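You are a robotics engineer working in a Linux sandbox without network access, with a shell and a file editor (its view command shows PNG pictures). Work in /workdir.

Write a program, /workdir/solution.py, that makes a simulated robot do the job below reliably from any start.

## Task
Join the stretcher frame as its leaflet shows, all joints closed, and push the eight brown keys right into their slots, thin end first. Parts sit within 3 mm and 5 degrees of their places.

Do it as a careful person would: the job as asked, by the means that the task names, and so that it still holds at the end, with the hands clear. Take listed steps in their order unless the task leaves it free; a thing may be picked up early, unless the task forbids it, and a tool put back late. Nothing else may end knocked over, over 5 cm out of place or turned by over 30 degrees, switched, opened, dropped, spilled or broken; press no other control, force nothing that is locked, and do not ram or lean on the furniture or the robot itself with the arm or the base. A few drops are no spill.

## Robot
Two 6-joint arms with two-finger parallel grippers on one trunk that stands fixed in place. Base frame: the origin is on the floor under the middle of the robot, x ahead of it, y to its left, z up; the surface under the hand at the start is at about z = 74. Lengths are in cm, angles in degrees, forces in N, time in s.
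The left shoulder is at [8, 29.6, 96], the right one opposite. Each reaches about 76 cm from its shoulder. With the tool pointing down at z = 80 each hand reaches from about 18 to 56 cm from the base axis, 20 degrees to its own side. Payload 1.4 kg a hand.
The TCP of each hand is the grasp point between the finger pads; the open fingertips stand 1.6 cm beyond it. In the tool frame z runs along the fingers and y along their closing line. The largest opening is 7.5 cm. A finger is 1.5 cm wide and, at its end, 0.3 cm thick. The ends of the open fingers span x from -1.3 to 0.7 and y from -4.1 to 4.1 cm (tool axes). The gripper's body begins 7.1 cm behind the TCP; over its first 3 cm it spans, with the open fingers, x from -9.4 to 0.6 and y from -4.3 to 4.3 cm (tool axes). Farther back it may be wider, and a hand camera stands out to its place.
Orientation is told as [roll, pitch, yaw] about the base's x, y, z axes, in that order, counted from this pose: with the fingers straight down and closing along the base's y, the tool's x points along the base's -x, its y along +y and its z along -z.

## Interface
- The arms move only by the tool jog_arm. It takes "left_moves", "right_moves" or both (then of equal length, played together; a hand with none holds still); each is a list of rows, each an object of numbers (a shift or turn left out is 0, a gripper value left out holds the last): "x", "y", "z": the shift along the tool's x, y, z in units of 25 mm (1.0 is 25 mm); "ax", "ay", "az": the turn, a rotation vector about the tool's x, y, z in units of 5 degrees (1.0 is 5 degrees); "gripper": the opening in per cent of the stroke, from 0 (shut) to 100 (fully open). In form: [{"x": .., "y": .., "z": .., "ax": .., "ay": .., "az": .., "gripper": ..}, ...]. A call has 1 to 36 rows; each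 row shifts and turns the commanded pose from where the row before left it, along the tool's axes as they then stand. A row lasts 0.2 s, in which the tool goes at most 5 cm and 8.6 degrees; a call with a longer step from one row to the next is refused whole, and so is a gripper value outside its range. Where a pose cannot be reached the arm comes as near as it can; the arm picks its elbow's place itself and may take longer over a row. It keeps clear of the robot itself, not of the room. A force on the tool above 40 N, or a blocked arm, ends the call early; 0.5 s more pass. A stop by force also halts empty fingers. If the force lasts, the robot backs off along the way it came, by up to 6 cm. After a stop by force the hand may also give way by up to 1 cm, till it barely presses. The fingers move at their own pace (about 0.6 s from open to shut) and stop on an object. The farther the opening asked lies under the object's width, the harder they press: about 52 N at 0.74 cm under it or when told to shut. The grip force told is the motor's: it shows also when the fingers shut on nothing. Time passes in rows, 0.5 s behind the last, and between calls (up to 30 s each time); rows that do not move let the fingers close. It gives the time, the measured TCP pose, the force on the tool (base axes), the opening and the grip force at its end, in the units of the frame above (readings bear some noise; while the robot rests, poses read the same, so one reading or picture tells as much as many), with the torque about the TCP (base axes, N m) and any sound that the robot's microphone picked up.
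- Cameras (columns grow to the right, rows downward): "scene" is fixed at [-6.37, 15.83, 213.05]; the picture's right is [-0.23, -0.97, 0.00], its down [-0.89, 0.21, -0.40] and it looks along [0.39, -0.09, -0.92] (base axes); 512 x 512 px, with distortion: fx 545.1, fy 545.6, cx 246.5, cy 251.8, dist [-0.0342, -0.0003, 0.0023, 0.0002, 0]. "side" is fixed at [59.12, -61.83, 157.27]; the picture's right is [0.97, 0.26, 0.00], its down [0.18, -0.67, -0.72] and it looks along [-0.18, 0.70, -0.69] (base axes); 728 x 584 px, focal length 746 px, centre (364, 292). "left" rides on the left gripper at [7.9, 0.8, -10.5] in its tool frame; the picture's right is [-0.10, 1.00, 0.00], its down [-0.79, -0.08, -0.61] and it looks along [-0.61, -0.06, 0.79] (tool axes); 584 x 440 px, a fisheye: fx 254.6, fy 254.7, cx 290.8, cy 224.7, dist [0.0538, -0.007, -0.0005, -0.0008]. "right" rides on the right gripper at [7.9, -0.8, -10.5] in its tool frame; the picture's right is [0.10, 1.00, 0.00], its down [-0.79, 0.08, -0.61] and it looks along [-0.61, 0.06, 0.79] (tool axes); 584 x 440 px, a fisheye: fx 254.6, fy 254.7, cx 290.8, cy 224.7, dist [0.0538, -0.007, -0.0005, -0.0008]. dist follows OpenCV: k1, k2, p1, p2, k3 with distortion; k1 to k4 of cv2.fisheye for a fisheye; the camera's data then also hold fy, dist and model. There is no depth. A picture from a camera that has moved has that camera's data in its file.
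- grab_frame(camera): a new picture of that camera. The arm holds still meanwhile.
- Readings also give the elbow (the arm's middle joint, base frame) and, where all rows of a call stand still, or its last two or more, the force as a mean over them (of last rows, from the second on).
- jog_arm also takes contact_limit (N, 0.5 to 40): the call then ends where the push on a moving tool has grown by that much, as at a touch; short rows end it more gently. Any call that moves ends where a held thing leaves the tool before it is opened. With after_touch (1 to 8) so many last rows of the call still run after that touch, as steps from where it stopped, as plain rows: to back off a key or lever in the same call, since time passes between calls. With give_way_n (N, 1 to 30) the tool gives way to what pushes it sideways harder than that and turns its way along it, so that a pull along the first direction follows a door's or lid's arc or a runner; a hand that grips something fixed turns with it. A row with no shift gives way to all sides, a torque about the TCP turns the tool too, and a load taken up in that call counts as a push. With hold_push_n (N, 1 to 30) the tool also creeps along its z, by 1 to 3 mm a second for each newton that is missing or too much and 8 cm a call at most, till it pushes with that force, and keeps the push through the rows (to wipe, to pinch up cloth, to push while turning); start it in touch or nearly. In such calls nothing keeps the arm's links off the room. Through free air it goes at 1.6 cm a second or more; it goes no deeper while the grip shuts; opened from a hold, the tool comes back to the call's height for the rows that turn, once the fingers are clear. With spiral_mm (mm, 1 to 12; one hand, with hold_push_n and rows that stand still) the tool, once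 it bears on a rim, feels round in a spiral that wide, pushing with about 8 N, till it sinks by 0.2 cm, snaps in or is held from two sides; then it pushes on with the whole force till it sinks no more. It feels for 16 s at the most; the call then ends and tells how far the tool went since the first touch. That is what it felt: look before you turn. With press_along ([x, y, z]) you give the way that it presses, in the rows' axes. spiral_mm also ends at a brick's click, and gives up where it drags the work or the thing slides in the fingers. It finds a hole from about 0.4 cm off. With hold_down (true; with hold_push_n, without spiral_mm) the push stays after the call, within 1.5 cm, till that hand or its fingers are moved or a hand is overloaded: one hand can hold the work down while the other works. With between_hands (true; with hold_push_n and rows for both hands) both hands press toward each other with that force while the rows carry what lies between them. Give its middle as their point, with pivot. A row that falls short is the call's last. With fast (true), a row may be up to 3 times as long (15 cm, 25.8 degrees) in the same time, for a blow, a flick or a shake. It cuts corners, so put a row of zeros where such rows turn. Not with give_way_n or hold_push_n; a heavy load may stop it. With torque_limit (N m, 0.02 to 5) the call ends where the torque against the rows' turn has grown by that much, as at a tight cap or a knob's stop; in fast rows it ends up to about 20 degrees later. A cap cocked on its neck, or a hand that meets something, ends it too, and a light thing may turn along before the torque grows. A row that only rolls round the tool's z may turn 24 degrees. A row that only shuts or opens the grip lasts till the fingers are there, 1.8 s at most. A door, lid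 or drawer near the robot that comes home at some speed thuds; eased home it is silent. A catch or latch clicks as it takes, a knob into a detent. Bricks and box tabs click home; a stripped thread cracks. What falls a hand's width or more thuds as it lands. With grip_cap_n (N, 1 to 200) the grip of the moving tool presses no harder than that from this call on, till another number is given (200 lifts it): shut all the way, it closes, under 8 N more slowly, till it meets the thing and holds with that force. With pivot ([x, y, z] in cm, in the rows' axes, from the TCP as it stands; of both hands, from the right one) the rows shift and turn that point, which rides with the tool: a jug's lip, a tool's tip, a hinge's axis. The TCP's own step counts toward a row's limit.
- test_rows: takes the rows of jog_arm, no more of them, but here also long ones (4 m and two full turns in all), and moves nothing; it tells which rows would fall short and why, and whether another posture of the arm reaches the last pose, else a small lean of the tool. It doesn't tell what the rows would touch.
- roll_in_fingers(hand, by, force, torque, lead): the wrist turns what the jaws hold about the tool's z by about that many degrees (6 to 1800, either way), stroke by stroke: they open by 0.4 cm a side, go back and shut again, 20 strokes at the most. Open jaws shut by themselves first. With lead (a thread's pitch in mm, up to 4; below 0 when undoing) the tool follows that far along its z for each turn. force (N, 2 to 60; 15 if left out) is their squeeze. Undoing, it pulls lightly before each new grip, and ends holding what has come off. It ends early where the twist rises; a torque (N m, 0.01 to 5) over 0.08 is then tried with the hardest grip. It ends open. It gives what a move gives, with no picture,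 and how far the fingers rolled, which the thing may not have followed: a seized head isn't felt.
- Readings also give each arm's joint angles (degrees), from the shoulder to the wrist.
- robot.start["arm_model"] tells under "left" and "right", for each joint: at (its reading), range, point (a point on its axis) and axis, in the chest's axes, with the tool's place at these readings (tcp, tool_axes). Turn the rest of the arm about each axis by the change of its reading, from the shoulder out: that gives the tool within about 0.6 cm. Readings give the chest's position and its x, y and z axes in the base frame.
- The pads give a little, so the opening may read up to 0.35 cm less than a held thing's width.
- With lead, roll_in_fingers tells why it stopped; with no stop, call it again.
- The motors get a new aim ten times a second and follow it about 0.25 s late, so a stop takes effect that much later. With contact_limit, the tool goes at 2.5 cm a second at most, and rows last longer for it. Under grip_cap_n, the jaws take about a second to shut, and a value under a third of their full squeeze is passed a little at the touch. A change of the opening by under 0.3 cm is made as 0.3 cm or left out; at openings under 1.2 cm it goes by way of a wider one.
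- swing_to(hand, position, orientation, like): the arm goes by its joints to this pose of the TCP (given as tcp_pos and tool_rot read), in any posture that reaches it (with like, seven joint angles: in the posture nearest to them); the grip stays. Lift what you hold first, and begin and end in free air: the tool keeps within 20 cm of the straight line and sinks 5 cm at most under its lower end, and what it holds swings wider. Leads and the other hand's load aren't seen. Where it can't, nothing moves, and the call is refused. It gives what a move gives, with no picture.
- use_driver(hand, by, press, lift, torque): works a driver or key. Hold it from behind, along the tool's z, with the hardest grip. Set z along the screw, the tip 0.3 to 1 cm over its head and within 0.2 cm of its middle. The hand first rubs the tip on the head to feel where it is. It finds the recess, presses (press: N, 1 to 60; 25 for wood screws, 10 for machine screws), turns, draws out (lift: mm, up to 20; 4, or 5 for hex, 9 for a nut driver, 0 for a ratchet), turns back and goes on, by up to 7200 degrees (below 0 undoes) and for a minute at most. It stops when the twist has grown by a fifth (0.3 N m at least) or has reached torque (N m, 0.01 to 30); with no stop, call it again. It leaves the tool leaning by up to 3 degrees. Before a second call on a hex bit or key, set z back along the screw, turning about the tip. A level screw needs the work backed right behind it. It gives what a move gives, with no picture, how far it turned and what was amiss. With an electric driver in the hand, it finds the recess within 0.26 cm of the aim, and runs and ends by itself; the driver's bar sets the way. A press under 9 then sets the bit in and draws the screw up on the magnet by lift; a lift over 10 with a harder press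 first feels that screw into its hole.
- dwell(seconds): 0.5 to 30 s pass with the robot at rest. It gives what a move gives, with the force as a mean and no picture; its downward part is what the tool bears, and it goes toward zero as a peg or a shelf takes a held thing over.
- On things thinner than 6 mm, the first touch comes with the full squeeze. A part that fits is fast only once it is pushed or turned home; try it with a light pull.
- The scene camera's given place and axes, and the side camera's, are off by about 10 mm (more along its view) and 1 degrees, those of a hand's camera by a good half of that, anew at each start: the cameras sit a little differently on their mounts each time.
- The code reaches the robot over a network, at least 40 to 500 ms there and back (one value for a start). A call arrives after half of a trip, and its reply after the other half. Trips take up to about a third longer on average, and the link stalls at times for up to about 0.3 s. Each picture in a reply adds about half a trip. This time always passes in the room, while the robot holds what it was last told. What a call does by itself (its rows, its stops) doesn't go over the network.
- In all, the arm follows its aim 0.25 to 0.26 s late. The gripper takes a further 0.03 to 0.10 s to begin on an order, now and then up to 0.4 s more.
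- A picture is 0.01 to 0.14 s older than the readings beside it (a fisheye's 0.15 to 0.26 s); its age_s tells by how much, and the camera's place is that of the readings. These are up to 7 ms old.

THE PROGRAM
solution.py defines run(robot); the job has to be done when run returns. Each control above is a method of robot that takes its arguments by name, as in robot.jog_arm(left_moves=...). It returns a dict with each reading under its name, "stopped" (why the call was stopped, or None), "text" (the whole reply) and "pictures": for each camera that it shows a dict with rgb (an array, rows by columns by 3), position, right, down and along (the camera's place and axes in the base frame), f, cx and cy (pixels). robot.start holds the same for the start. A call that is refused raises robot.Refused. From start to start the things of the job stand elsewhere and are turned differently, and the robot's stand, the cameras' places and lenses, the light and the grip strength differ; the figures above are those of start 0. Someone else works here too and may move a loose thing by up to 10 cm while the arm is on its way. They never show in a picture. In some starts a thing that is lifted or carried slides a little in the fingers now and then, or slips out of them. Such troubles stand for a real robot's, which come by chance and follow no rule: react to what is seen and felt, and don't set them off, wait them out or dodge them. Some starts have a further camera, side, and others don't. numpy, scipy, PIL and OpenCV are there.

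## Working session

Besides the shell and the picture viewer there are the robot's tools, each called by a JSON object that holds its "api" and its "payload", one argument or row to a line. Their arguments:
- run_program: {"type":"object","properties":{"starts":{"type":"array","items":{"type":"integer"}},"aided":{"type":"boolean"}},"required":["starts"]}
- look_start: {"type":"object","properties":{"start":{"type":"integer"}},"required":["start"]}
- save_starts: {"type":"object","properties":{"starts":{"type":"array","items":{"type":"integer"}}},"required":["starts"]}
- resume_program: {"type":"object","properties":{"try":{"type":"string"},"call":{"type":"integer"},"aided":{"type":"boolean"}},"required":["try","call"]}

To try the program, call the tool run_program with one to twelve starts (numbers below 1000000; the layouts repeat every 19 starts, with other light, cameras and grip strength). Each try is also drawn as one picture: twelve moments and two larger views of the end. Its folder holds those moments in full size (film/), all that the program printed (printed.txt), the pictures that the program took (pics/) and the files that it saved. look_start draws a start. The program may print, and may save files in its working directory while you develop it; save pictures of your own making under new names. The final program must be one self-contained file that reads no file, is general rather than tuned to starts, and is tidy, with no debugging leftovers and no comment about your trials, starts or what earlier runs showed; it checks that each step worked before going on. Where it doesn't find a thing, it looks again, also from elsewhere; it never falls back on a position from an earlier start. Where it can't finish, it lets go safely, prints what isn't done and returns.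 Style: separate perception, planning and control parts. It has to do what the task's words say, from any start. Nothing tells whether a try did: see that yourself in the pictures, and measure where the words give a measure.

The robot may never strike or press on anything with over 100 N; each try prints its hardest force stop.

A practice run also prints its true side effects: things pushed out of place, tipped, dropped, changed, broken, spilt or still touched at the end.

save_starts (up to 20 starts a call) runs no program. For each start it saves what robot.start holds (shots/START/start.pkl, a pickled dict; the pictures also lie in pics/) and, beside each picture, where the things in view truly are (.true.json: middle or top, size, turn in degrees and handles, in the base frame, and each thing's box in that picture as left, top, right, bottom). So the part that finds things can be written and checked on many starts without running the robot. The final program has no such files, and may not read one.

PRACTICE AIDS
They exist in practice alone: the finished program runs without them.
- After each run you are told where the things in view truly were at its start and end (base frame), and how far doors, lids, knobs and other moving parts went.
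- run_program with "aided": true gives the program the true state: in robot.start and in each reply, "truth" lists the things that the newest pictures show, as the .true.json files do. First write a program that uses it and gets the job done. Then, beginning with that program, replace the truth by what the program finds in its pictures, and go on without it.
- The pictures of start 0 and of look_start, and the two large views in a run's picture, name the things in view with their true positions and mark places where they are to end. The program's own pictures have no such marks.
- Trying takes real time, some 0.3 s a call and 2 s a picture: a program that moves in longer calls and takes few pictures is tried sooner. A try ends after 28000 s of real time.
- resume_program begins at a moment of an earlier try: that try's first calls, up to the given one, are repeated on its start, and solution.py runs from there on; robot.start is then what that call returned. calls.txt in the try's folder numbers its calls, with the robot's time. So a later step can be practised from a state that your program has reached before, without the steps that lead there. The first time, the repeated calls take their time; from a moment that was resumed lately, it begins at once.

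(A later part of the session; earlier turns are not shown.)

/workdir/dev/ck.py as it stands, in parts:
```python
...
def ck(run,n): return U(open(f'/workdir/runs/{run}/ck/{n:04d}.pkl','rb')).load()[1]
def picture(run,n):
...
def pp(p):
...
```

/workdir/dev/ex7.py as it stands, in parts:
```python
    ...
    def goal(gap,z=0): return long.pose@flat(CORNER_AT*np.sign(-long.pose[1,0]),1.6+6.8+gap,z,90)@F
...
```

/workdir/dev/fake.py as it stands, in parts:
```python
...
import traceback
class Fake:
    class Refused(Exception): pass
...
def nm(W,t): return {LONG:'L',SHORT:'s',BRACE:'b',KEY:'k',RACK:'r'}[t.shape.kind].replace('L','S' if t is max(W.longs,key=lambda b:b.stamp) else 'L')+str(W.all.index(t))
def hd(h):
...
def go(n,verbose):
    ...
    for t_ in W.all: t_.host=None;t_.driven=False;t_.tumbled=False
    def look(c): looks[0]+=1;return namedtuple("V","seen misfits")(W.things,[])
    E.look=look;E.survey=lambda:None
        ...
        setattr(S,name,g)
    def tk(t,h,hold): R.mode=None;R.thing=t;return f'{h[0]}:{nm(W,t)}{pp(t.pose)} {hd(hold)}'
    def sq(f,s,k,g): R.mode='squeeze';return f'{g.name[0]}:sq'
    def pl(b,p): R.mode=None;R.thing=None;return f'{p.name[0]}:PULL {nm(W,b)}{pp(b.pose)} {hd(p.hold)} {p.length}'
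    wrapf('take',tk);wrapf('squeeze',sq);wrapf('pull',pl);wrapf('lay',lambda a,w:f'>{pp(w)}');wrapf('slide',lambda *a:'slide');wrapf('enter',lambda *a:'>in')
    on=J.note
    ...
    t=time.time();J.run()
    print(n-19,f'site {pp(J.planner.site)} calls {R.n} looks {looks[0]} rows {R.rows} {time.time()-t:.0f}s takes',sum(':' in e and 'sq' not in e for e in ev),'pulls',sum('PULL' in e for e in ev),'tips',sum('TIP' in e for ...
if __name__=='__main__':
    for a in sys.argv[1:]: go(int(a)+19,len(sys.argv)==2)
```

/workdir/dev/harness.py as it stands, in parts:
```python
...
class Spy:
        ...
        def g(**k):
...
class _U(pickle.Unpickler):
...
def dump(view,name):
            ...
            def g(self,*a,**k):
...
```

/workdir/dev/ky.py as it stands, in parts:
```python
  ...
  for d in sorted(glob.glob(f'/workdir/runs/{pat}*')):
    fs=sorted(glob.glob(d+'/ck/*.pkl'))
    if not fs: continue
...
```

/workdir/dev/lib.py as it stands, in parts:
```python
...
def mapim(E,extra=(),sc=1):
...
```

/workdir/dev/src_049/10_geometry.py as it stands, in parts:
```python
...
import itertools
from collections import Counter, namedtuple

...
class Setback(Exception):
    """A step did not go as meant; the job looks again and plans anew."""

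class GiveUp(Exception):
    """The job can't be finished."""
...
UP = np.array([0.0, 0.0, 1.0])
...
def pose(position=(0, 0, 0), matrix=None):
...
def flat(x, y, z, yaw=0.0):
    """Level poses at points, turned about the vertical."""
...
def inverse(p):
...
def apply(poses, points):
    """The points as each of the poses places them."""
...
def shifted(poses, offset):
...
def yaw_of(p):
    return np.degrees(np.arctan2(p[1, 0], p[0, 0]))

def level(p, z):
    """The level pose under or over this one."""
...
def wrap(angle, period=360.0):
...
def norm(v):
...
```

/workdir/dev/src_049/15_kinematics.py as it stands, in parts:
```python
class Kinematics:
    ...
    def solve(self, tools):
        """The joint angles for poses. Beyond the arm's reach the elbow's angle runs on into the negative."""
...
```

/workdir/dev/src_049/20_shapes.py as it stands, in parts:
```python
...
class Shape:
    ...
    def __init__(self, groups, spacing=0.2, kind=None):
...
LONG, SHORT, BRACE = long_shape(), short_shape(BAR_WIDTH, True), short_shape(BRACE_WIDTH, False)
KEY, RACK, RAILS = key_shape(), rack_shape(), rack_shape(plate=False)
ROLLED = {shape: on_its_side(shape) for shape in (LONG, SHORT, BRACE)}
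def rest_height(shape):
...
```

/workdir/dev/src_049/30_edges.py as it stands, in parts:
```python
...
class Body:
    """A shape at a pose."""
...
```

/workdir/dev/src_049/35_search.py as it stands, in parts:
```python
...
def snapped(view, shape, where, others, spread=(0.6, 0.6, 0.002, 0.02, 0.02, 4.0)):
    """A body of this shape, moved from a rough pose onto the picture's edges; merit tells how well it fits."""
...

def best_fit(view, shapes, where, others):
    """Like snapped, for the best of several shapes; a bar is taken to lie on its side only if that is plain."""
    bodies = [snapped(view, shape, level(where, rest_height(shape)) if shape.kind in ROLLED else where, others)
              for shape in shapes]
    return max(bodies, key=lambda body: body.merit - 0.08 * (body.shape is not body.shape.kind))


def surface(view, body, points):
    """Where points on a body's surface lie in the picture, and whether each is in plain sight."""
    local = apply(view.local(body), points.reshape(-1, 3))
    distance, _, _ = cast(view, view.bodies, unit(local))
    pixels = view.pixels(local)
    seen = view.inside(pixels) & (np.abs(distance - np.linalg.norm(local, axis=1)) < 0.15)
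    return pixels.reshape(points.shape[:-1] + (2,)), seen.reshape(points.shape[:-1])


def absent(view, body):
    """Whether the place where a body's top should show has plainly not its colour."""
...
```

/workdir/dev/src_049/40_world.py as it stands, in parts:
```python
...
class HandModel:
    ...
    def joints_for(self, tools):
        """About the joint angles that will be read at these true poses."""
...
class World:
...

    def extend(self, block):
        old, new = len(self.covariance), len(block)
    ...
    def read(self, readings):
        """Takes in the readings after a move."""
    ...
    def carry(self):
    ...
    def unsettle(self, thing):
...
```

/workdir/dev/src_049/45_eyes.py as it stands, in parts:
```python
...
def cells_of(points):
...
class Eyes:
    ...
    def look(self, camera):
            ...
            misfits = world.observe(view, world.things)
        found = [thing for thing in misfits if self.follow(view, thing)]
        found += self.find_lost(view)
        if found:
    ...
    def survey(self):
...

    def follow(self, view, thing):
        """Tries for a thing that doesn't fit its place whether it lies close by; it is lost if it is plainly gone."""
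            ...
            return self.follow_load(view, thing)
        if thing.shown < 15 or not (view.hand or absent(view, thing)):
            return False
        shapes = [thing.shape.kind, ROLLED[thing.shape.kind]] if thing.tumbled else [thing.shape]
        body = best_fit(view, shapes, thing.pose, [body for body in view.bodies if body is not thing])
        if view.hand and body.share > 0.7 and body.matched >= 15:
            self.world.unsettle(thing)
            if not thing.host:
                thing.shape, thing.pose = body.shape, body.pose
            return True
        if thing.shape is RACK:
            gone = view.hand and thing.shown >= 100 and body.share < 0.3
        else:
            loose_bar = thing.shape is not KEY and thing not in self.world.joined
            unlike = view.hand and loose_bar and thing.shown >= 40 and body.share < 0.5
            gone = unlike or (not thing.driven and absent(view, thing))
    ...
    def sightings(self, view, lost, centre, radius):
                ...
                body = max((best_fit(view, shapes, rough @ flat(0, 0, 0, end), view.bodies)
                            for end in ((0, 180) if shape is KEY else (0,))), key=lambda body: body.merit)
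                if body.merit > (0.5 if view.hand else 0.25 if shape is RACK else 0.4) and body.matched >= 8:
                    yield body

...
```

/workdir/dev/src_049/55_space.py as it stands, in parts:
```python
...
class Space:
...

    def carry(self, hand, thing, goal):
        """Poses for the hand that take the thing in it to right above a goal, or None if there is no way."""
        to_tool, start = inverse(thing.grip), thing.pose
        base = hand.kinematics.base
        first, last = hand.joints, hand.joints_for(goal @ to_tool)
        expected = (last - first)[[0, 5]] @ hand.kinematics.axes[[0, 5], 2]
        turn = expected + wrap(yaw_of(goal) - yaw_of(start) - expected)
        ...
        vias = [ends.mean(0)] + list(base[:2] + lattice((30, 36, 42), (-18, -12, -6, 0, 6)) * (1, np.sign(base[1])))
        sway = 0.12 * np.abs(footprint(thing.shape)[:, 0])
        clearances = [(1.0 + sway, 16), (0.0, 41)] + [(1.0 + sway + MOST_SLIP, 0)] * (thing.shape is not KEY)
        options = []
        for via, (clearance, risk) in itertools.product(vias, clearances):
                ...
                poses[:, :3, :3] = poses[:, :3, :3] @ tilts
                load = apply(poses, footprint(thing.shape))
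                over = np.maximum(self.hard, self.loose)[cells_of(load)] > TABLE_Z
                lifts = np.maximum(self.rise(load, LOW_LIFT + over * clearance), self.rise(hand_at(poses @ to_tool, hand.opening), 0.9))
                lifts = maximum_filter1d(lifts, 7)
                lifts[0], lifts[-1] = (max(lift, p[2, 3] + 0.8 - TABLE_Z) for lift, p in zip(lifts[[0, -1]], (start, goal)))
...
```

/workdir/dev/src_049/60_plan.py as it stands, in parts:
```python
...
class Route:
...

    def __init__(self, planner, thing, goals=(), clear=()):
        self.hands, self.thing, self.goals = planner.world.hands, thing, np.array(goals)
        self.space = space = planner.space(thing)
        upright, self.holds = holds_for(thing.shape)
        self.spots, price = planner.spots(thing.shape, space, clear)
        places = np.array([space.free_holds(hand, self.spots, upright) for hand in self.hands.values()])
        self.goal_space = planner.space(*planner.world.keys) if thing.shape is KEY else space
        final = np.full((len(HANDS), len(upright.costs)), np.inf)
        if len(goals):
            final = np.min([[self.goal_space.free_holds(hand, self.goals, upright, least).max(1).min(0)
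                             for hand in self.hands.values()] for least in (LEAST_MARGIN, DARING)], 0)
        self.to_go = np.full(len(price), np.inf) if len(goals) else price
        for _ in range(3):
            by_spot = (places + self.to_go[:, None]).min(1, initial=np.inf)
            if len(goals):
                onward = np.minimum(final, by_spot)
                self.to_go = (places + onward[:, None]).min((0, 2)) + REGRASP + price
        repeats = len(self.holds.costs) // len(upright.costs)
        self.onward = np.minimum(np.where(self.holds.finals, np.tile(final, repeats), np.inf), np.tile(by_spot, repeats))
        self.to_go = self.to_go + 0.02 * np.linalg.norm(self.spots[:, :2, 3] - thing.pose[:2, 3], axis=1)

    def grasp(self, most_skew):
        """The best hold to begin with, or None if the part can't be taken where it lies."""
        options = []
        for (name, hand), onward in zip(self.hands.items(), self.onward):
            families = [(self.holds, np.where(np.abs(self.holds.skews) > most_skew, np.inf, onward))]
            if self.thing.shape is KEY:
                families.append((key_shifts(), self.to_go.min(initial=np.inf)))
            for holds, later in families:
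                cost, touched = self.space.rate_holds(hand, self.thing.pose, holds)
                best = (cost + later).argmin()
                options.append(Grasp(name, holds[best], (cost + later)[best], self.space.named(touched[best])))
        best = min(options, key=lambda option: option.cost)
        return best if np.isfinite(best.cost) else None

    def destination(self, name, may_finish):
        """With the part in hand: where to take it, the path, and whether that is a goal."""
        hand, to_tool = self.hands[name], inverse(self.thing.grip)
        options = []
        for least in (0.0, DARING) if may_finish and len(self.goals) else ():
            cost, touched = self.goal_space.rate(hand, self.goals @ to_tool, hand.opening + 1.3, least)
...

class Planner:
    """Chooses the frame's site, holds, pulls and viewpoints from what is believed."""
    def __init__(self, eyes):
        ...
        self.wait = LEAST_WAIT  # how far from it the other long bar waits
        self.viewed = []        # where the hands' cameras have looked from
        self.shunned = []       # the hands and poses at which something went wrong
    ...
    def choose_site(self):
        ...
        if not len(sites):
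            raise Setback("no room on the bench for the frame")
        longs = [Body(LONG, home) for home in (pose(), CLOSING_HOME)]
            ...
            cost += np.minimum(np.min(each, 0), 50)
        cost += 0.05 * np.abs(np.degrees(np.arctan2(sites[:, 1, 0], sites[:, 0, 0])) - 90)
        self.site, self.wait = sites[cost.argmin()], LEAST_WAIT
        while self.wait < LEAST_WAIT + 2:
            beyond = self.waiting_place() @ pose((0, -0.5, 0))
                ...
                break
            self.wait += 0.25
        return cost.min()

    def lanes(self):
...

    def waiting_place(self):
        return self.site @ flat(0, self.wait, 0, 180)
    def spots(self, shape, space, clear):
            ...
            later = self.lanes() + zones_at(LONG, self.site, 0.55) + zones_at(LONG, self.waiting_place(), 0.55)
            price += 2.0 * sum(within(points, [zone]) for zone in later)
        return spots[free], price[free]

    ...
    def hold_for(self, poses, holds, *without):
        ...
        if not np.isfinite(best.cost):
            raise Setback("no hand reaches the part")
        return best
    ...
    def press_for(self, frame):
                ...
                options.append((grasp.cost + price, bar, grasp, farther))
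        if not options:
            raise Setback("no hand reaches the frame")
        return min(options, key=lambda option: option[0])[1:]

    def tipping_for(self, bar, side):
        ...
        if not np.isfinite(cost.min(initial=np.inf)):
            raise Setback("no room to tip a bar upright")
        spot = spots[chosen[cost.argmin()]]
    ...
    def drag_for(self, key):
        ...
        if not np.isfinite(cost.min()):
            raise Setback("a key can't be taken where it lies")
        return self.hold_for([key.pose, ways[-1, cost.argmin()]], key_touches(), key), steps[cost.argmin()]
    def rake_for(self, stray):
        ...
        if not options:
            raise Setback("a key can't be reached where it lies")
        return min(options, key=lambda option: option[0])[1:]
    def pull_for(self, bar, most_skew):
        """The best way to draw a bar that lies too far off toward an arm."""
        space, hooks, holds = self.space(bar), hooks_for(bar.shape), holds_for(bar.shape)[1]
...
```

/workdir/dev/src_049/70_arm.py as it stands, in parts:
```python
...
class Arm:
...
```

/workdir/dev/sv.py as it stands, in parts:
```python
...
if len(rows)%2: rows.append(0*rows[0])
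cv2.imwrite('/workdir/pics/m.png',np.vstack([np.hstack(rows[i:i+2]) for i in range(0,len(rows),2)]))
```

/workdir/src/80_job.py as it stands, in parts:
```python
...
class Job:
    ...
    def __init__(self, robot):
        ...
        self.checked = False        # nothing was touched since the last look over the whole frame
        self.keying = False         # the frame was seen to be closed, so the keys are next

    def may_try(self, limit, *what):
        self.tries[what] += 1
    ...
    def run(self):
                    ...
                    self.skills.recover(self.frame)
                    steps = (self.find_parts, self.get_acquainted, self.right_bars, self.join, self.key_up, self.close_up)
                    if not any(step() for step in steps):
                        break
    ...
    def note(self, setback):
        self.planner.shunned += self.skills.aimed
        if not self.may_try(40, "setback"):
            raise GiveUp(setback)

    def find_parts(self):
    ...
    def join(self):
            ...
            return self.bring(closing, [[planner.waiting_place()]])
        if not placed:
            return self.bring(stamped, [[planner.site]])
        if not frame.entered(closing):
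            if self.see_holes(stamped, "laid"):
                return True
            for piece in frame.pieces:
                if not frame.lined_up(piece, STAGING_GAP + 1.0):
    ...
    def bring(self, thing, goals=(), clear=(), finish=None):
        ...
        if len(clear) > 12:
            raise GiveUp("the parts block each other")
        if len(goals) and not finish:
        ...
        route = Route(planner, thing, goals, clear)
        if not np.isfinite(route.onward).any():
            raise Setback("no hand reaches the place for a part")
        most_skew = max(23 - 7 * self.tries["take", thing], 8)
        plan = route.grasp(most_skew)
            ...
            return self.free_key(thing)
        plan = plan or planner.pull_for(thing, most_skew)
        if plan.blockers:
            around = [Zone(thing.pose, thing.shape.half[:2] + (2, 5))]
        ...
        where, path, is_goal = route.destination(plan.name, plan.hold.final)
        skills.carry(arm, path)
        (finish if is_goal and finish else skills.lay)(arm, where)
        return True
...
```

```bash
cd /workdir && python3 - <<'E'
exec(open('dev/sub.py').read())
sub('10','''class GiveUp(Exception):''','''class Impasse(Setback):
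    """There is no plan for the next step, as things are believed to lie."""


class GiveUp(Exception):''')
sub('10','np.arctan2(p[1, 0], p[0, 0])','np.arctan2(p[..., 1, 0], p[..., 0, 0])')
sub('55','''    def carry(self, hand, thing, goal):
        """Poses for the hand that take the thing in it to right above a goal, or None if there is no way."""
        to_tool, start = inverse(thing.grip), thing.pose
        base = hand.kinematics.base
        first, last = hand.joints, hand.joints_for(goal @ to_tool)
''','''    def carry(self, hand, shape, tool, grip, goal):
        """Poses that take the tool, with a part in this grip, to right above the part's goal; None if there is no way."""
        to_tool, start, opening = inverse(grip), tool @ grip, 2 * shape.core[np.abs(grip[1, :2]).argmax()]
        base = hand.kinematics.base
        first, last = hand.joints_for(tool), hand.joints_for(goal @ to_tool)
''')
sub('55','footprint(thing.shape)[:, 0]','footprint(shape)[:, 0]')
sub('55','(thing.shape is not KEY)\n        options','(shape is not KEY)\n        options')
sub('55','load = apply(poses, footprint(thing.shape))','load = apply(poses, footprint(shape))')
sub('55','''                lifts = np.maximum(self.rise(load, LOW_LIFT + over * clearance), self.rise(hand_at(poses @ to_tool, hand.opening), 0.9))
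''','''                lifts = np.maximum(self.rise(load, LOW_LIFT + over * clearance), self.rise(hand_at(poses @ to_tool, opening), 0.9))
''')
between('60','    def __init__(self, planner, thing, goals=(), clear=()):','class Planner:','''    def __init__(self, planner, thing, goals=(), clear=()):
        self.hands, self.thing, self.goals = planner.world.hands, thing, np.array(goals)
        self.space = space = planner.space(thing)
        self.upright, self.holds = upright, _ = holds_for(thing.shape)
        self.spots, price = planner.spots(thing.shape, space, clear)
        for where in planner.laid[thing]:
            apart = np.abs(self.spots - where)
            price += 3 * np.exp(-apart[:, :2, 3].sum(1) / 8 - apart[:, :3, :3].sum((1, 2)))
        places = np.array([space.free_holds(hand, self.spots, upright) for hand in self.hands.values()])
        self.goal_space = planner.space(*planner.world.keys) if thing.shape is KEY else space
        final = np.full((len(HANDS), len(upright.costs)), np.inf)
        if len(goals):
            price += 0.005 * np.abs(wrap(yaw_of(self.spots) - yaw_of(self.goals[0, 0])))
            final = np.min([[self.goal_space.free_holds(hand, self.goals, upright, least).max(1).min(0)
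                             for hand in self.hands.values()] for least in (LEAST_MARGIN, DARING)], 0)
        self.to_go = np.full(len(price), np.inf) if len(goals) else price
        for _ in range(3):
            by_spot = (places + self.to_go[:, None]).min(1, initial=np.inf)
            if len(goals):
                onward = np.minimum(final, by_spot)
                self.to_go = (places + onward[:, None]).min((0, 2)) + REGRASP + price
        repeats = len(self.holds.costs) // len(upright.costs)
        self.direct, self.by_spot = np.where(self.holds.finals, np.tile(final, repeats), np.inf), np.tile(by_spot, repeats)
        self.to_go = self.to_go + 0.02 * np.linalg.norm(self.spots[:, :2, 3] - thing.pose[:2, 3], axis=1)

    @property
    def possible(self):
        return np.isfinite(self.direct).any() or np.isfinite(self.by_spot).any()

    def grasp(self, most_skew, least=LEAST_MARGIN):
        """The best hold to begin with, or None if the part can't be taken where it lies."""
        options = []
        for (name, hand), direct, by_spot in zip(self.hands.items(), self.direct, self.by_spot):
            cost, touched = self.space.rate_holds(hand, self.thing.pose, self.holds, least)
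            cost[np.abs(self.holds.skews) > most_skew] = np.inf
            families = [(self.holds, cost + self.onward(hand, cost, direct, by_spot), touched)]
            if self.thing.shape is KEY:
                cost, touched = self.space.rate_holds(hand, self.thing.pose, key_shifts(), least)
                families.append((key_shifts(), cost + self.to_go.min(initial=np.inf), touched))
            for holds, cost, touched in families:
                best = cost.argmin()
                options.append(Grasp(name, holds[best], cost[best], self.space.named(touched[best])))
        best = min(options, key=lambda option: option.cost)
        return best if np.isfinite(best.cost) else None

    def onward(self, hand, cost, direct, by_spot):
        """What follows on each hold: the way by a spot, except for the best hold that does get the part to a goal."""
        onward, tried = by_spot.copy(), set()
        for k in np.argsort(cost + direct):
            if cost[k] + direct[k] >= (cost + by_spot).min():
                break
            upright = k % len(self.upright.costs)
            if upright not in tried:
                tried.add(upright)
                tool = in_reach(hand, shifted(self.thing.pose @ self.holds.tools[k], LOW_LIFT * UP))
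                grip = inverse(self.upright.tools[upright])
                if any(self.space.carry(hand, self.thing.shape, tool, grip, goal[0]) for goal in self.goals):
                    onward[k] = direct[k]
                    break
        return onward

    def destination(self, name, may_finish):
        """With the part in hand: where to take it, the path, and whether that is a goal."""
        hand, thing, to_tool = self.hands[name], self.thing, inverse(self.thing.grip)
        cost, touched = self.space.rate(hand, shifted(self.spots @ to_tool, 0.4 * UP), hand.opening + 1.3, 1.0)
        options = list(zip(np.where(touched, np.inf, cost) + self.to_go, self.spots, itertools.repeat(False)))
        for least in (0.0, DARING) if may_finish and len(self.goals) else ():
            cost, touched = self.goal_space.rate(hand, self.goals @ to_tool, hand.opening + 1.3, least)
            options += zip(np.where(touched, np.inf, cost).max(1), self.goals[:, 0], itertools.repeat(True))
        tried = Counter()
        for cost, where, is_goal in sorted(options, key=lambda option: option[0]):
            tried[round(yaw_of(where))] += not is_goal
            if np.isfinite(cost) and (is_goal or tried[round(yaw_of(where))] <= 4):
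                path = self.space.carry(hand, thing.shape, hand.tool, thing.grip, where)
                if path:
                    return where, path, is_goal
        raise Setback("no way to carry the part on")


''')
sub('60','''        self.viewed = []        # where''','''        self.sites = []         # all that were chosen so far
        self.laid = defaultdict(list)       # the spots on which each part has been laid
        self.viewed = []        # where''')
sub('10','import Counter, namedtuple','import Counter, defaultdict, namedtuple')
sub('60','''        cost += 0.05 * np.abs(np.degrees(np.arctan2(sites[:, 1, 0], sites[:, 0, 0])) - 90)
        self.site, self.wait = sites[cost.argmin()], LEAST_WAIT
''','''        cost += 0.05 * np.abs(yaw_of(sites) - 90)
        for site in self.sites:
            cost += 8 * np.exp(-np.linalg.norm(sites[:, :2, 3] - site[:2, 3], axis=1) / 3)
        self.site, self.wait = sites[cost.argmin()], LEAST_WAIT
        self.sites.append(self.site)
''')
sub('60','''            self.wait += 0.25
        return cost.min()
''','''            self.wait += 0.25
''')
sub('60','''    def waiting_place(self):''','''    def behind(self):
        """The strip behind the stamped bar in which the fingers would find no room beside a part."""
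        return Zone(self.site @ pose((0, -3.7, 0)), np.array([21.0, 2.1]))

    def hemmed_in(self, bar):
        """Whether the stamped bar, at the site or pushed a little beyond, would keep the hands from this bar."""
        stamped = [Body(LONG, self.site @ pose((0, -drift, 0))) for drift in (0, 1.5)]
        space = Space(self.eyes.terrain, fixed=stamped + [self.world.rack])
        costs = [space.rate_holds(hand, bar.pose, holds_for(bar.shape)[1])[0] for hand in self.world.hands.values()]
        return not np.isfinite(costs).any()

    def waiting_place(self):''')
sub('60','''            price += 2.0 * sum(within(points, [zone]) for zone in later)
''','''            price += 2.0 * sum(within(points, [zone]) for zone in later) + 6.0 * within(points, [self.behind()])
''')
for m in ("no room on the bench for the frame","no hand reaches the part","no hand reaches the frame","no room to tip a bar upright","a key can't be taken where it lies","a key can't be reached where it lies"):
    sub('60',f'raise Setback("{m}")',f'raise Impasse("{m}")')
sub('60','''        """The best way to draw a bar that lies too far off toward an arm."""''','''        """The best way to draw a bar that lies too far off toward an arm, if there is one."""''')
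sub('60','''        if not options:
            raise Setback("a part lies out of reach")
        return min(options, key=lambda option: option.cost)
''','''        return min(options, key=lambda option: option.cost, default=None)
''')
sub('80','''        if not np.isfinite(route.onward).any():
            raise Setback("no hand reaches the place for a part")
''','''        if not route.possible:
            raise Impasse("no hand reaches the place for a part")
''')
sub('80','''        plan = plan or planner.pull_for(thing, most_skew)
''','''        plan = plan or planner.pull_for(thing, most_skew) or route.grasp(23, DARING)
        if not plan:
            raise Impasse("a part lies out of reach")
''')
sub('80','''            raise GiveUp("the parts block each other")''','''            raise Impasse("the parts block each other")''')
sub('80','''        skills.carry(arm, path)
        (finish''','''        planner.laid[thing] += [where] * (not is_goal)
        skills.carry(arm, path)
        (finish''')
sub('80','''        if not placed:
            return self.bring(stamped, [[planner.site]])
''','''        if not placed:
            for piece in frame.pieces:
                if planner.hemmed_in(piece) and self.may_try(4, "free", piece):
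                    return self.bring(piece, clear=zones_at(LONG, planner.site) + [planner.behind()])
            return self.bring(stamped, [[planner.site]])
''')
sub('80','''        self.keying = False         # the frame was seen to be closed, so the keys are next
''','''        self.keying = False         # the frame was seen to be closed, so the keys are next
        self.stuck = False          # no plan was found for the last step
''')
sub('80','''                    steps = (self.find_parts, self.get_acquainted, self.right_bars, self.join, self.key_up, self.close_up)
''','''                    steps = (self.find_parts, self.rethink, self.get_acquainted, self.right_bars,
                             self.join, self.key_up, self.close_up)
''')
sub('80','''        self.planner.shunned += self.skills.aimed
        if not self.may_try(40, "setback"):
            raise GiveUp(setback)
''','''        self.stuck = isinstance(setback, Impasse)
        if not self.stuck:
            self.planner.shunned += self.skills.aimed
        if not self.may_try(40, "setback"):
            raise GiveUp(setback)

    def rethink(self):
        """After an impasse, looks at the bench anew; if that hasn't helped and nothing is joined, seeks another site."""
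        if not self.stuck:
            return False
        self.stuck = False
        self.tries["rethink"] += 1
        loose = [bar for bar in self.world.longs + self.world.pieces if bar not in self.world.joined]
        if self.tries["rethink"] > 1 and loose:
            bar = loose[self.tries["rethink"] % len(loose)]
            self.skills.view(apply(bar.pose, footprint(bar.shape) * (1, 1, -1)))
        self.skills.survey()
        if self.tries["rethink"] % 2 == 0 and not (self.frame and any(map(self.frame.entered, self.frame.pieces))):
            self.planner.choose_site()
            self.frame = None
        return True
''')
# perception
between('35','def best_fit(','def surface(','''def best_fit(view, shapes, where, others):
    """Like snapped, for the best of several shapes; a bar is taken to lie on its side only if that is plain."""
    bodies = [snapped(view, shape, level(where, rest_height(shape)) if shape.kind in ROLLED else where, others)
              for shape in shapes]
    return max(bodies, key=lambda body: body.merit - 0.08 * (body.shape is not body.shape.kind))


def slid(view, body, others):
    """A bar that fits only in part may lie farther along itself; gives the best fit of that kind."""
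    if body.shape.kind not in ROLLED or not 0.35 < body.share < 0.85:
        return body
    bodies = [snapped(view, body.shape, body.pose @ pose((step, 0, 0)), others) for step in (1.3, -1.3, 2.7, -2.7, 4.2, -4.2)]
    return max([body] + bodies, key=lambda other: other.merit + 0.08 * (other is body))


''')
between('45','        if thing.shown < 15 or not','        if thing.shape is RACK:\n            gone','''        loose_bar = thing.shape.kind in ROLLED and thing not in self.world.joined
        if thing.shown < 15 or not (view.hand or loose_bar or absent(view, thing)):
            return False
        shapes = [thing.shape.kind, ROLLED[thing.shape.kind]] if thing.tumbled else [thing.shape]
        others = [body for body in view.bodies if body is not thing]
        body = best_fit(view, shapes, thing.pose, others)
        if loose_bar:
            body = slid(view, body, others)
        plain = view.hand or (loose_bar and norm((body.pose - thing.pose)[:2, 3]) > 1.0 and body.share > thing.share + 0.2)
        if plain and body.share > 0.7 and body.matched >= 15:
            self.world.unsettle(thing)
            if not thing.host:
                thing.shape, thing.pose = body.shape, body.pose
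            return True
''')
sub('45','''            loose_bar = thing.shape is not KEY and thing not in self.world.joined
            unlike''','''            unlike''')
sub('45','''                            for end in ((0, 180) if shape is KEY else (0,))), key=lambda body: body.merit)
''','''                            for end in ((0, 180) if shape is KEY else (0,))), key=lambda body: body.merit)
                body = slid(view, body, view.bodies)
''')
E
grep -n "\.carry(" src/*.py dev/harness.py | grep -v "self.carry()\|world.carry()"; grep -n "ROLLED = " -A3 src/20_shapes.py; sed -n 330,380p src/40_world.py; cat src/65_frame.py
```

```text
src/60_plan.py:73:                if any(self.space.carry(hand, self.thing.shape, tool, grip, goal[0]) for goal in self.goals):
src/60_plan.py:90:                path = self.space.carry(hand, thing.shape, hand.tool, thing.grip, where)
src/75_skills.py:544:                self.carry(arm, path)
src/80_job.py:322:        skills.carry(arm, path)
122:ROLLED = {shape: on_its_side(shape) for shape in (LONG, SHORT, BRACE)}
123-
124-
125-def rest_height(shape):
            noise = np.array((0.012, 0.012, 0.008, 0.08, 0.08, 0.08)) * (1 if view.hand else 4)
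            prior = rows @ self.covariance @ rows.T + spread_of(*[0.01] * 3, *[0.03] * 3, *np.tile(noise, len(seen)))
            after, view.outline = fit(view, view.bodies, free, prior, (12, 8, 5, 3, 2) if view.hand else (5, 3, 2, 2),
                                      [believed[thing] for thing in free])
            step = np.concatenate([difference(thing.pose, believed[thing]) for thing in free])
            for thing in seen:
                thing.pose = believed[thing]
            poor = [thing for thing in seen if thing.share < self.least_share(view, thing, wary)]
            moved = self.most_moved(seen, prior, step)
            slid = [thing for thing in seen if thing not in eased and self.has_slid(view, thing)]
            if poor:
                misfits += poor
                seen = [thing for thing in seen if thing not in poor]
            elif moved and moved not in eased:
                eased.append(moved)
                self.unsettle(moved)
            elif slid:
                eased += slid
                for thing in slid:
                    self.loosen([thing], (0.4, 0, 0, 0, 0, 0), thing.pose)
            else:
                gain = self.covariance @ rows.T @ np.linalg.inv(prior)
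                self.covariance = self.covariance - gain @ (prior - after) @ gain.T
                self.covariance = (self.covariance + self.covariance.T) / 2
                self.correct(gain @ step)
                break
        view.seen += seen
        self.update(view)
        return misfits

    def unsettle(self, thing):
        """A thing may have moved in the ways that are open to it."""
        if thing.holder:
            self.loosen([thing], (0.4, 0.04, 0.4, 0.4, 3, 3 if thing.shape is KEY else 0.4), thing.holder.tool)
        elif thing.host:
            self.loosen([thing], (0.4, 0.1, 0.02, 0.3, 1, 3), thing.pose)
        else:
            self.loosen([thing], (0.5, 0.5, 0, 0, 0, 4))

    @staticmethod
    def least_share(view, thing, wary):
        """How much of a thing's outline must be found for the fit to count; a bar that has slid still fits in part."""
        if not view.hand:
            return 0.35
        return 0.75 if wary and thing.holder and thing.shape is not KEY else 0.55

    @staticmethod
    def has_slid(view, thing):
        """Whether a bar's ends don't show where they should; if it has moved along itself, its long edges still fit."""
        outline = view.outline
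        mine = (outline.body == view.bodies.index(thing)) & (outline.looks == BENCH).any(0)
ENTERED = TENON_LENGTH - 0.3        # a joint that is open less than this has its tenon in its mortise
SEAM = 0.05                         # a joint that looks open by no more than this is shut

Misfit = namedtuple("Misfit", "aside gap turn")


class Frame:
    """How far the frame is joined, judged from the believed poses."""

    def __init__(self, world):
        self.world, self.keys = world, world.keys
        self.closing, self.stamped = sorted(world.longs, key=lambda bar: bar.stamp)
        *shorts, brace = sorted(world.pieces, key=lambda piece: piece.shape.kind is BRACE)
        self.homes = {}
        for bars, choices in ((shorts, itertools.permutations(SHORT_HOMES)), ([brace], zip(BRACE_HOMES))):
            self.homes.update(zip(bars, min(choices, key=lambda homes: sum(map(self.distance, bars, homes)))))
        self.pieces = list(self.homes)
        self.homes[self.closing] = CLOSING_HOME
        self.slots = slots_of([self.stamped, self.closing], sorted(shorts, key=lambda bar: self.homes[bar][0, 3]))

    def distance(self, bar, home):
        step = difference(bar.pose, self.stamped.pose @ home)
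        return np.sqrt(norm(step[:2]) + 0.15 * abs(step[5]))

    def place_of(self, bar, gap):
        """A bar's pose this far from home."""
        return level(self.stamped.pose, BAR_Z) @ shifted(self.homes[bar], (0, gap, 0))

    def misfit(self, bar):
        return Misfit(*difference(inverse(self.stamped.pose) @ bar.pose, self.homes[bar])[[0, 1, 5]])

    def lined_up(self, bar, most_gap):
        aside, gap, turn = self.misfit(bar)
        return abs(aside) < 1.5 and -0.6 < gap < most_gap and abs(turn) < 8

    def gap_at(self, piece):
        """How far the joints at a piece's two ends are open together."""
        _, gap, turn = self.misfit(self.closing)
        return gap + np.radians(turn) * self.homes[piece][0, 3]

    def entered(self, bar):
        """Whether the tenons of all joints that this bar closes are in their mortises."""
        if bar is not self.closing:
            return self.lined_up(bar, ENTERED)
        return self.lined_up(bar, 2 * ENTERED) and all(
            self.entered(piece) and self.gap_at(piece) - self.misfit(piece).gap < ENTERED for piece in self.pieces)

    def tenons(self, piece):
        """How far a piece's tenons lie aside of their mortises: at the stamped bar and at the closing bar."""
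        aside, _, turn = self.misfit(piece)
        swing = np.radians(turn) * (SHORT_HALF + TENON_LENGTH)
        return aside + swing, aside - swing

    def astray(self):
        """The piece, if any, whose free tenon the closing bar would miss."""
        far = {piece: self.tenons(piece)[1] for piece in self.pieces}
        worst = max(far, key=lambda piece: abs(far[piece] - np.median([0, *far.values()])))
        if max(far.values()) - min(far.values()) > 0.22 or abs(far[worst]) > 0.45:
            return worst
        return next((piece for piece in self.pieces if self.misfit(piece).gap > 0.7), None)

    def keep_solid(self):
        """Parts can't lie in each other: moves the believed pieces to between the long bars."""
        for piece in filter(self.entered, self.pieces):
            room = self.gap_at(piece) if self.entered(self.closing) else np.inf
            now = self.misfit(piece).gap
            if not piece.holder:
                self.world.shift([piece], (np.clip(now, 0, max(room, 0)) - now) * self.stamped.pose[:3, 1])

    def mouth(self, bar):
        """The pose from which a bar is slid in: just before the joints that it closes, and in line with them."""
        if bar is not self.closing:
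            return self.place_of(bar, TENON_LENGTH + 0.35)
        far = [self.tenons(piece)[1] for piece in self.pieces]
        gap = TENON_LENGTH + 0.35 + max(self.misfit(piece).gap for piece in self.pieces)
        return shifted(self.place_of(bar, gap), (min(far) + max(far)) / 2 * self.stamped.pose[:3, 0])

    def off_line(self, bar):
        """How far a bar's side of the joints that it closes is off their line."""
        if bar is not self.closing:
            return self.tenons(bar)[0]
        return (bar.pose - self.mouth(bar))[:3, 3] @ self.stamped.pose[:3, 0]

    def widest_gap(self):
        return max(map(self.gap_at, self.pieces))

    def racking(self):
        """How far the closing bar lies aside of its place, judged by how the pieces lean."""
        weights = [self.world.deviation(piece)[5] ** -2 for piece in self.pieces]
        return -np.radians(np.average([self.misfit(piece).turn for piece in self.pieces], weights=weights)) * FRAME_DEPTH

    def openness(self):
        """How far the joined frame is from being shut and square."""
        return np.hypot(max(self.widest_gap() - SEAM, 0), self.misfit(self.closing).aside)

    def link_pieces(self):
        """The pieces follow the long bars: lays the believed ones between the mortises."""
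        aside = self.misfit(self.closing).aside
        for piece in self.pieces:
            home = shifted(self.homes[piece], (aside / 2, np.clip(self.misfit(piece).gap, 0, max(self.gap_at(piece), 0)), 0))
            piece.pose = level(self.stamped.pose, BAR_Z) @ home @ flat(0, 0, 0, -np.degrees(aside / FRAME_DEPTH))
        self.world.carry()

    def key_in(self, slot):
        return next((key for key in self.keys if key.host is slot.bar and abs(slot.tip_of(key)[1]) < 2), None)

    def keyed(self, slot):
        """Whether a slot's key was felt to go home, and has not been seen to come out again."""
        key = self.key_in(slot)
        return key is not None and key.driven and slot.tip_of(key)[0] > KEY_HOME - 0.4

    def bars(self):
        """The bars that are in the frame."""
        return [self.stamped] + list(filter(self.entered, self.homes))
```

```bash
cd /workdir && python3 - <<'E'
exec(open('dev/sub.py').read())
between('45','        loose_bar = thing.shape.kind in ROLLED and thing not','        if thing.shape is RACK:\n            gone','''        if thing.shown < 15 or not (view.hand or absent(view, thing)):
            return False
        shapes = [thing.shape.kind, ROLLED[thing.shape.kind]] if thing.tumbled else [thing.shape]
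        body = best_fit(view, shapes, thing.pose, [body for body in view.bodies if body is not thing])
        if view.hand and body.share > 0.7 and body.matched >= 15:
            self.world.unsettle(thing)
            if not thing.host:
                thing.shape, thing.pose = body.shape, body.pose
            return True
''')
sub('45','''            unlike = view.hand and loose_bar and thing.shown >= 40''','''            unlike = view.hand and thing in self.world.loose_bars and thing.shown >= 40''')
sub('45','''        found = [thing for thing in misfits if self.follow(view, thing)]
''','''        found = [bar for bar in world.loose_bars if bar in view.seen + misfits and self.follow_along(view, bar)]
        found += [thing for thing in misfits if thing not in found and self.follow(view, thing)]
''')
sub('45','''    def follow(self, view, thing):''','''    def follow_along(self, view, bar):
        """Tries for a bar that fits its place only in part whether it lies farther along itself."""
        if bar.shown < 30 or not 0.3 < bar.share < 0.8:
            return False
        others = [body for body in view.bodies if body is not bar]
        body = slid(view, snapped(view, bar.shape, bar.pose, others), others)
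        if body.share < max(bar.share + 0.15, 0.72) or norm((body.pose - bar.pose)[:2, 3]) < 1.0:
            return False
        self.adopt(view, bar, body)
        return True

    def follow(self, view, thing):''')
sub('40','''    def extend(self, block):''','''    @property
    def loose_bars(self):
        return [bar for bar in self.longs + self.pieces if not (bar.lost or bar.holder or bar in self.joined)]

    def extend(self, block):''')
sub('80','''        loose = [bar for bar in self.world.longs + self.world.pieces if bar not in self.world.joined]
''','''        loose = self.world.loose_bars
''')
E
sed -n 380,395p src/40_world.py
cat > /tmp/t2.py <<'E'
exec(open('/workdir/dev/ck.py').read())
run='054_start5053'
for c,n in ((25,27),):
    J=ck(run,c);W=J.world;E=J.eyes;p,cam=picture(run,n)
    for k in ('left','right'):
        h=W.hands[k];h.reading=PARKED[k];h.joints=h.kinematics.solve(PARKED[k])
    class R:
        def grab_frame(s,camera): return {'pictures':{camera:p}}
    E.robot=R();t=time.time();v=E.look(cam);print(cam,time.time()-t,[(pp(b.pose),b.matched,b.shown) for b in W.pieces])
J=ck('054_start5086',81);W=J.world;P=J.planner;P.laid=defaultdict(list)
S=Frame(W).stamped;t=time.time()
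r=Route(P,S,[[P.site]]);print(time.time()-t);g=r.grasp(23);print(g.name,g.cost,pp(g.hold.tool),time.time()-t)
J=ck('054_start85',259);W=J.world;P=J.planner;P.laid=defaultdict(list);F=Frame(W);b=F.pieces[2]
r=Route(P,b,[[F.place_of(b,STAGING_GAP)]]);print(r.grasp(23),r.grasp(23,DARING),P.hemmed_in(b),pp(inverse(F.stamped.pose)@b.pose),BRACE.half)
E
python3 /tmp/t2.py
```

```text
    @staticmethod
    def has_slid(view, thing):
        """Whether a bar's ends don't show where they should; if it has moved along itself, its long edges still fit."""
        outline = view.outline
        mine = (outline.body == view.bodies.index(thing)) & (outline.looks == BENCH).any(0)
        ends = outline.good[mine][np.abs(thing.shape.tangents[outline.number[mine], 0]) < 0.5]
        return view.hand and thing.shape.kind in ROLLED and len(ends) >= 7 and ends.mean() < 0.4

    @staticmethod
    def most_moved(things, prior, step):
        """The thing, if any, whose own motion explains a surprise far beyond what the prior allows."""
        weights = np.linalg.inv(prior)
        pull, gains = weights @ step, []
        for k, thing in enumerate(things, 1):
            own = 6 * k + (np.arange(6) if thing.holder else np.array([0, 1, 5]))
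            gains.append(pull[own] @ np.linalg.solve(weights[np.ix_(own, own)], pull[own]))
scene 0.506127119064331 [('[49.25 15.18 75.70|0.0 -0.0 -173.4]', 69, 84), ('[44.16 4.33 75.70|-0.0 -0.0 45.4]', 52, 69), ('[56.08 28.93 75.70|-0.0 -0.0 70.5]', 67, 85)]
0.5185375213623047
left 10.244816632405215 [0.10 0.00 0.60|180.0 0.0 180.0] 0.9689426422119141
None Grasp(name='left', hold=Hold(tool=array([[ 0.98, -0.  , -0.21, -4.77],
       [-0.  , -1.  ,  0.  ,  0.  ],
       [-0.21,  0.  , -0.98,  0.71],
       [ 0.  ,  0.  ,  0.  ,  1.  ]]), opening=np.float64(4.2), cost=0.56, skew=0, final=True), cost=np.float64(11.671956841687571), blockers=[]) True [6.29 -4.42 -0.01|0.1 -0.1 2.6] [9.  1.3 1.7]
```

```bash
cd /workdir && cat > dev/fake2.py <<'E'
"""Randomised offline test of planner + job logic on recorded terrains: fake2.py first last [v]"""
exec(open('/workdir/dev/ck.py').read())
import traceback
_s=open('/workdir/dev/fake.py').read();exec(_s[_s.index('class Fake'):_s.index('def go(')])
IDX='/workdir/dev/firsts.json'
if not os.path.exists(IDX):
    out=[]
    for d in sorted(glob.glob('/workdir/runs/0[345]*_start*')):
        run=os.path.basename(d);ns=sorted(int(os.path.basename(f)[:4]) for f in glob.glob(d+'/ck/*.pkl'))
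        if not ns or ns[0]>0: continue
        try:
            for n in ns[:30]:
                J=ck(run,n)
                if J.planner.site is not None:
                    if not any(t.lost for t in J.world.all) and J.eyes.stamp_known(): out.append((run,n))
                    break
        except Exception as e: pass
    json.dump(out,open(IDX,'w'));print(len(out))
FIRSTS=json.load(open(IDX))
def go(seed,verbose):
    rng=np.random.default_rng(seed);run,n=FIRSTS[seed%len(FIRSTS)]
    E=ck(run,n).eyes;W=E.world;R=Fake(W);R.mode=None;R.thing=None
    J=Job.__new__(Job);J.eyes,J.world,J.planner=E,W,Planner(E);J.skills=S=Skills(R,J.planner);J.tries=Counter();J.frame=None;J.checked=J.keying=J.stuck=False;J.tip_sides={}
    ev=[];bad=[]
    E.look=lambda c:namedtuple("V","seen misfits")(W.things,[]);E.survey=lambda:None
    for b in W.longs+W.pieces: b.facing=2
    def meddle(b):
        sp=J.planner.space(b)
        for _ in range(200):
            a=rng.uniform(0,6.283);w=shifted(b.pose,rng.uniform(6,10)*np.array([np.cos(a),np.sin(a),0]))@flat(0,0,0,rng.uniform(-12,12))
            c=cells_of(apply(w,footprint(b.shape)))
            if sp.bench[c].all() and sp.room()[c].min()>0.6 and norm(w[:2,3])<max(norm(b.pose[:2,3]),74)+1:
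                ev.append(f'MEDDLE {nm(W,b)}{pp(b.pose)}>{pp(w)}');verbose and print(ev[-1]);b.pose=w;return
    when=rng.integers(0,5)
    if when<2: meddle(rng.choice(W.longs+W.pieces))
    def wrapf(name,f):
        o=getattr(S,name)
        def g(*a,**k):
            t=f(*a);ev.append(t)
            if verbose and t: print('  ',t,flush=True)
            return o(*a,**k)
        setattr(S,name,g)
    takes=[0];touched=set()
    def tk(t,h,hold):
        takes[0]+=1
        if t not in touched and t.shape is not KEY:
            touched.add(t)
            if len(touched)==when-1: meddle(t);raise Setback('moved')
        R.mode=None;R.thing=t;return f'{h[0]}:{nm(W,t)}{pp(t.pose)} {hd(hold)}'
    def sq(f,s,k,g): R.mode='squeeze';return f'{g.name[0]}:sq'
    def pl(b,p): R.mode=None;R.thing=None;return f'{p.name[0]}:PULL {nm(W,b)}{pp(b.pose)} {hd(p.hold)} {p.length}'
    wrapf('take',tk);wrapf('squeeze',sq);wrapf('pull',pl);wrapf('lay',lambda a,w:f'>{pp(w)}');wrapf('slide',lambda *a:'slide');wrapf('enter',lambda *a:'>in')
    ol,osl=S.lay,S.slide
    def lay(a,w):
        t=a.load;ol(a,w);t.pose=t.pose@flat(*rng.normal(size=2)*.13,0,rng.normal()*.5)
    def slide(f,b,g):
        osl(f,b,g);p=f.stamped.pose;m=p@flat(rng.normal()*.2,-rng.uniform(0,.7),0,rng.normal()*.5)@inverse(p)
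        for x in f.bars(): x.pose=m@x.pose
    S.lay,S.slide=lay,slide
    on=J.note
    def note(e):
        ev.append('SETBACK '+str(e));verbose and print(ev[-1])
        if isinstance(e,ValueError): traceback.print_exception(e)
        if str(e)!='moved': bad.append(f'{e}@{traceback.extract_tb(e.__traceback__)[-1].name}')
        if J.tries['setback',]>8: raise GiveUp(e)
        on(e)
    J.note=note
    done=[];ku=J.key_up
    def key_up():
        if seed%5: done.append(1);raise GiveUp('ok')
        r=ku()
        if not r: done.append(1)
        return r
    J.key_up=key_up;J.finish=lambda:None
    import io
    t=time.time();buf=io.StringIO()
    J.planner.choose_site()
    with contextlib.nullcontext() if verbose else contextlib.redirect_stdout(buf): J.run()
    txt=' | '.join(l for l in buf.getvalue().splitlines() if 'Stopped: ok' not in l)[:200]
    print(seed,run,'ok' if done else 'FAIL','takes',takes[0]-(8 if seed%5==0 else 0),'pulls',sum('PULL' in e for e in ev),'sites',len(J.planner.sites),f'{time.time()-t:.0f}s',dict(Counter(bad)) or '',txt,flush=True)
    return J
if __name__=='__main__':
    a=list(map(int,sys.argv[1:]))
    if len(a)==1:
        J=go(a[0],True)
        cv2.imwrite('/workdir/pics/m.png',mapim(J.eyes,[(Body(LONG,J.planner.site),(255,0,0))],2))
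    else:
        for s in range(*a): go(s,False)
E
cd dev && time python3 fake2.py 1 3
```

```text
43
1 036_start51 ok takes 14 pulls 0 sites 1 16s  
2 036_start52 ok takes 14 pulls 0 sites 1 15s  
real	0m44.634s
user	0m34.352s
sys	0m4.053s
```

```bash
cd /workdir/dev && cat > st.sh <<'E'
# st.sh first last: randomised offline test on two cores
cd /workdir/dev; export OMP_NUM_THREADS=1 OPENBLAS_NUM_THREADS=1
python3 fake2.py $1 $2 2 > /tmp/a.txt 2>&1 & python3 fake2.py $(($1+1)) $2 2 > /tmp/b.txt 2>&1; wait
cat /tmp/a.txt /tmp/b.txt | sort -n > /tmp/st_$1.txt
awk '{n++; t+=$5} /FAIL/{f++} /FAIL|\{/||$5>20||$9>1||$1!~/^[0-9]+$/{print substr($0,1,260)} END{print n,"cases",f+0,"failed, mean takes",t/n}' /tmp/st_$1.txt
E
timeout 575 bash st.sh 0 60
```

```text
15 038_start63 ok takes 22 pulls 0 sites 1 28s  
20 048_start74 ok takes 23 pulls 0 sites 1 27s  
30 048_start87 ok takes 21 pulls 1 sites 1 26s  
32 054_start5016 ok takes 28 pulls 0 sites 1 27s  
36 054_start5053 FAIL takes 1 pulls 0 sites 5 9s {'no hand reaches the place for a part@bring': 10} Stopped: no hand reaches the place for a part
50 036_start57 ok takes 21 pulls 0 sites 1 25s  
59 038_start70 ok takes 13 pulls 2 sites 1 16s {'no way to carry the part on@destination': 1} 
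60 cases 1 failed, mean takes 14.2167
```

```bash
cd /workdir/dev && python3 fake2.py 36 | head -20; cp ../pics/m.png ../pics/a.png; python3 fake2.py 32 | tr '\n' ' ' | sed 's/   / /g' | cut -c1-2600; cd ..; python3 -c "
import cv2,numpy as np
cv2.imwrite('pics/m.png',np.hstack([cv2.imread('pics/a.png'),cv2.imread('pics/m.png')]))"
```

```text
MEDDLE L1(34.5,-2.7,-90)>(34.3,4.2,-92)
   l:s5(56.1,28.9,70) at-0 p0 sk0
   >(49.7,32.3,-168)
SETBACK no hand reaches the place for a part
SETBACK no hand reaches the place for a part
SETBACK no hand reaches the place for a part
SETBACK no hand reaches the place for a part
SETBACK no hand reaches the place for a part
SETBACK no hand reaches the place for a part
SETBACK no hand reaches the place for a part
SETBACK no hand reaches the place for a part
SETBACK no hand reaches the place for a part
SETBACK no hand reaches the place for a part
Stopped: no hand reaches the place for a part
36 054_start5053 FAIL takes 1 pulls 0 sites 5 9s {'no hand reaches the place for a part@bring': 10} 
 l:L1(31.7,15.8,-87) at0 p0 sk0  >(29.3,28.0,-90)  l:s3(48.9,47.1,-122) at-0 p0 sk0  >(43.4,52.5,180) MEDDLE s4(50.8,10.0,86)>(45.6,6.6,96) SETBACK moved  l:b5(45.4,23.2,174) at-0 p0 sk0  >(29.3,-5.7,90)  l:S2(64.0,36.9,75) at-0 p12 sk-15  >(51.8,28.0,90)  l:L1(29.4,27.9,-90) at0 p0 sk0  >(37.8,18.8,-90)  l:L1(37.6,18.7,-91) at0 p0 sk0  >(29.3,28.0,-90)  l:L1(29.3,27.9,-90) at0 p0 sk0  >(37.8,18.8,90)  l:L1(37.7,19.1,90) at-0 p0 sk0  >(29.3,28.0,-90)  l:L1(29.6,28.1,-89) at0 p0 sk0  >(29.3,28.0,-90)  l:L1(29.2,28.1,-90) at0 p0 sk0  >(40.5,21.9,-90)  l:L1(40.6,21.7,-91) at0 p0 sk0  >(29.3,28.0,-90)  l:L1(29.5,27.9,-90) at-0 p0 sk0  >(40.5,21.9,90)  l:L1(40.6,21.9,90) at-0 p0 sk0  >(29.3,28.0,-90)  l:L1(29.2,28.1,-91) at0 p0 sk0  >(37.8,18.8,-90)  l:L1(37.8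,19.0,-90) at0 p0 sk0  >(29.3,28.0,-90)  l:L1(29.4,28.0,-90) at0 p0 sk0  >(37.8,18.8,90)  l:L1(37.7,18.7,90) at0 p0 sk0  >(29.3,28.0,-90)  l:L1(29.1,28.0,-90) at0 p0 sk0  >(57.4,34.1,-90)  l:L1(57.3,34.1,-91) at0 p0 sk8  >(29.3,28.0,-90)  l:s3(43.5,52.8,-179) at5 p12 sk0  >(40.1,46.0,-179)  slide  l:s3(40.1,45.9,-179) at1 p-12 sk0  r:s4(45.6,6.6,96) at-5 p12 sk0  >(41.4,9.4,1)  slide  l:s4(41.5,9.5,1) at0 p0 sk0  r:b5(29.3,-5.8,89) at0 p0 sk0  >(37.8,0.4,-0)  l:b5(37.7,0.4,0) at0 p0 sk0  >(41.2,27.8,1)  slide  l:b5(41.1,27.7,1) at0 p0 sk0  slide  l:L1(29.3,28.2,-89) at3 p0 sk0 Stopped: ok 32 054_start5016 ok takes 28 pulls 0 sites 1 26s 
```

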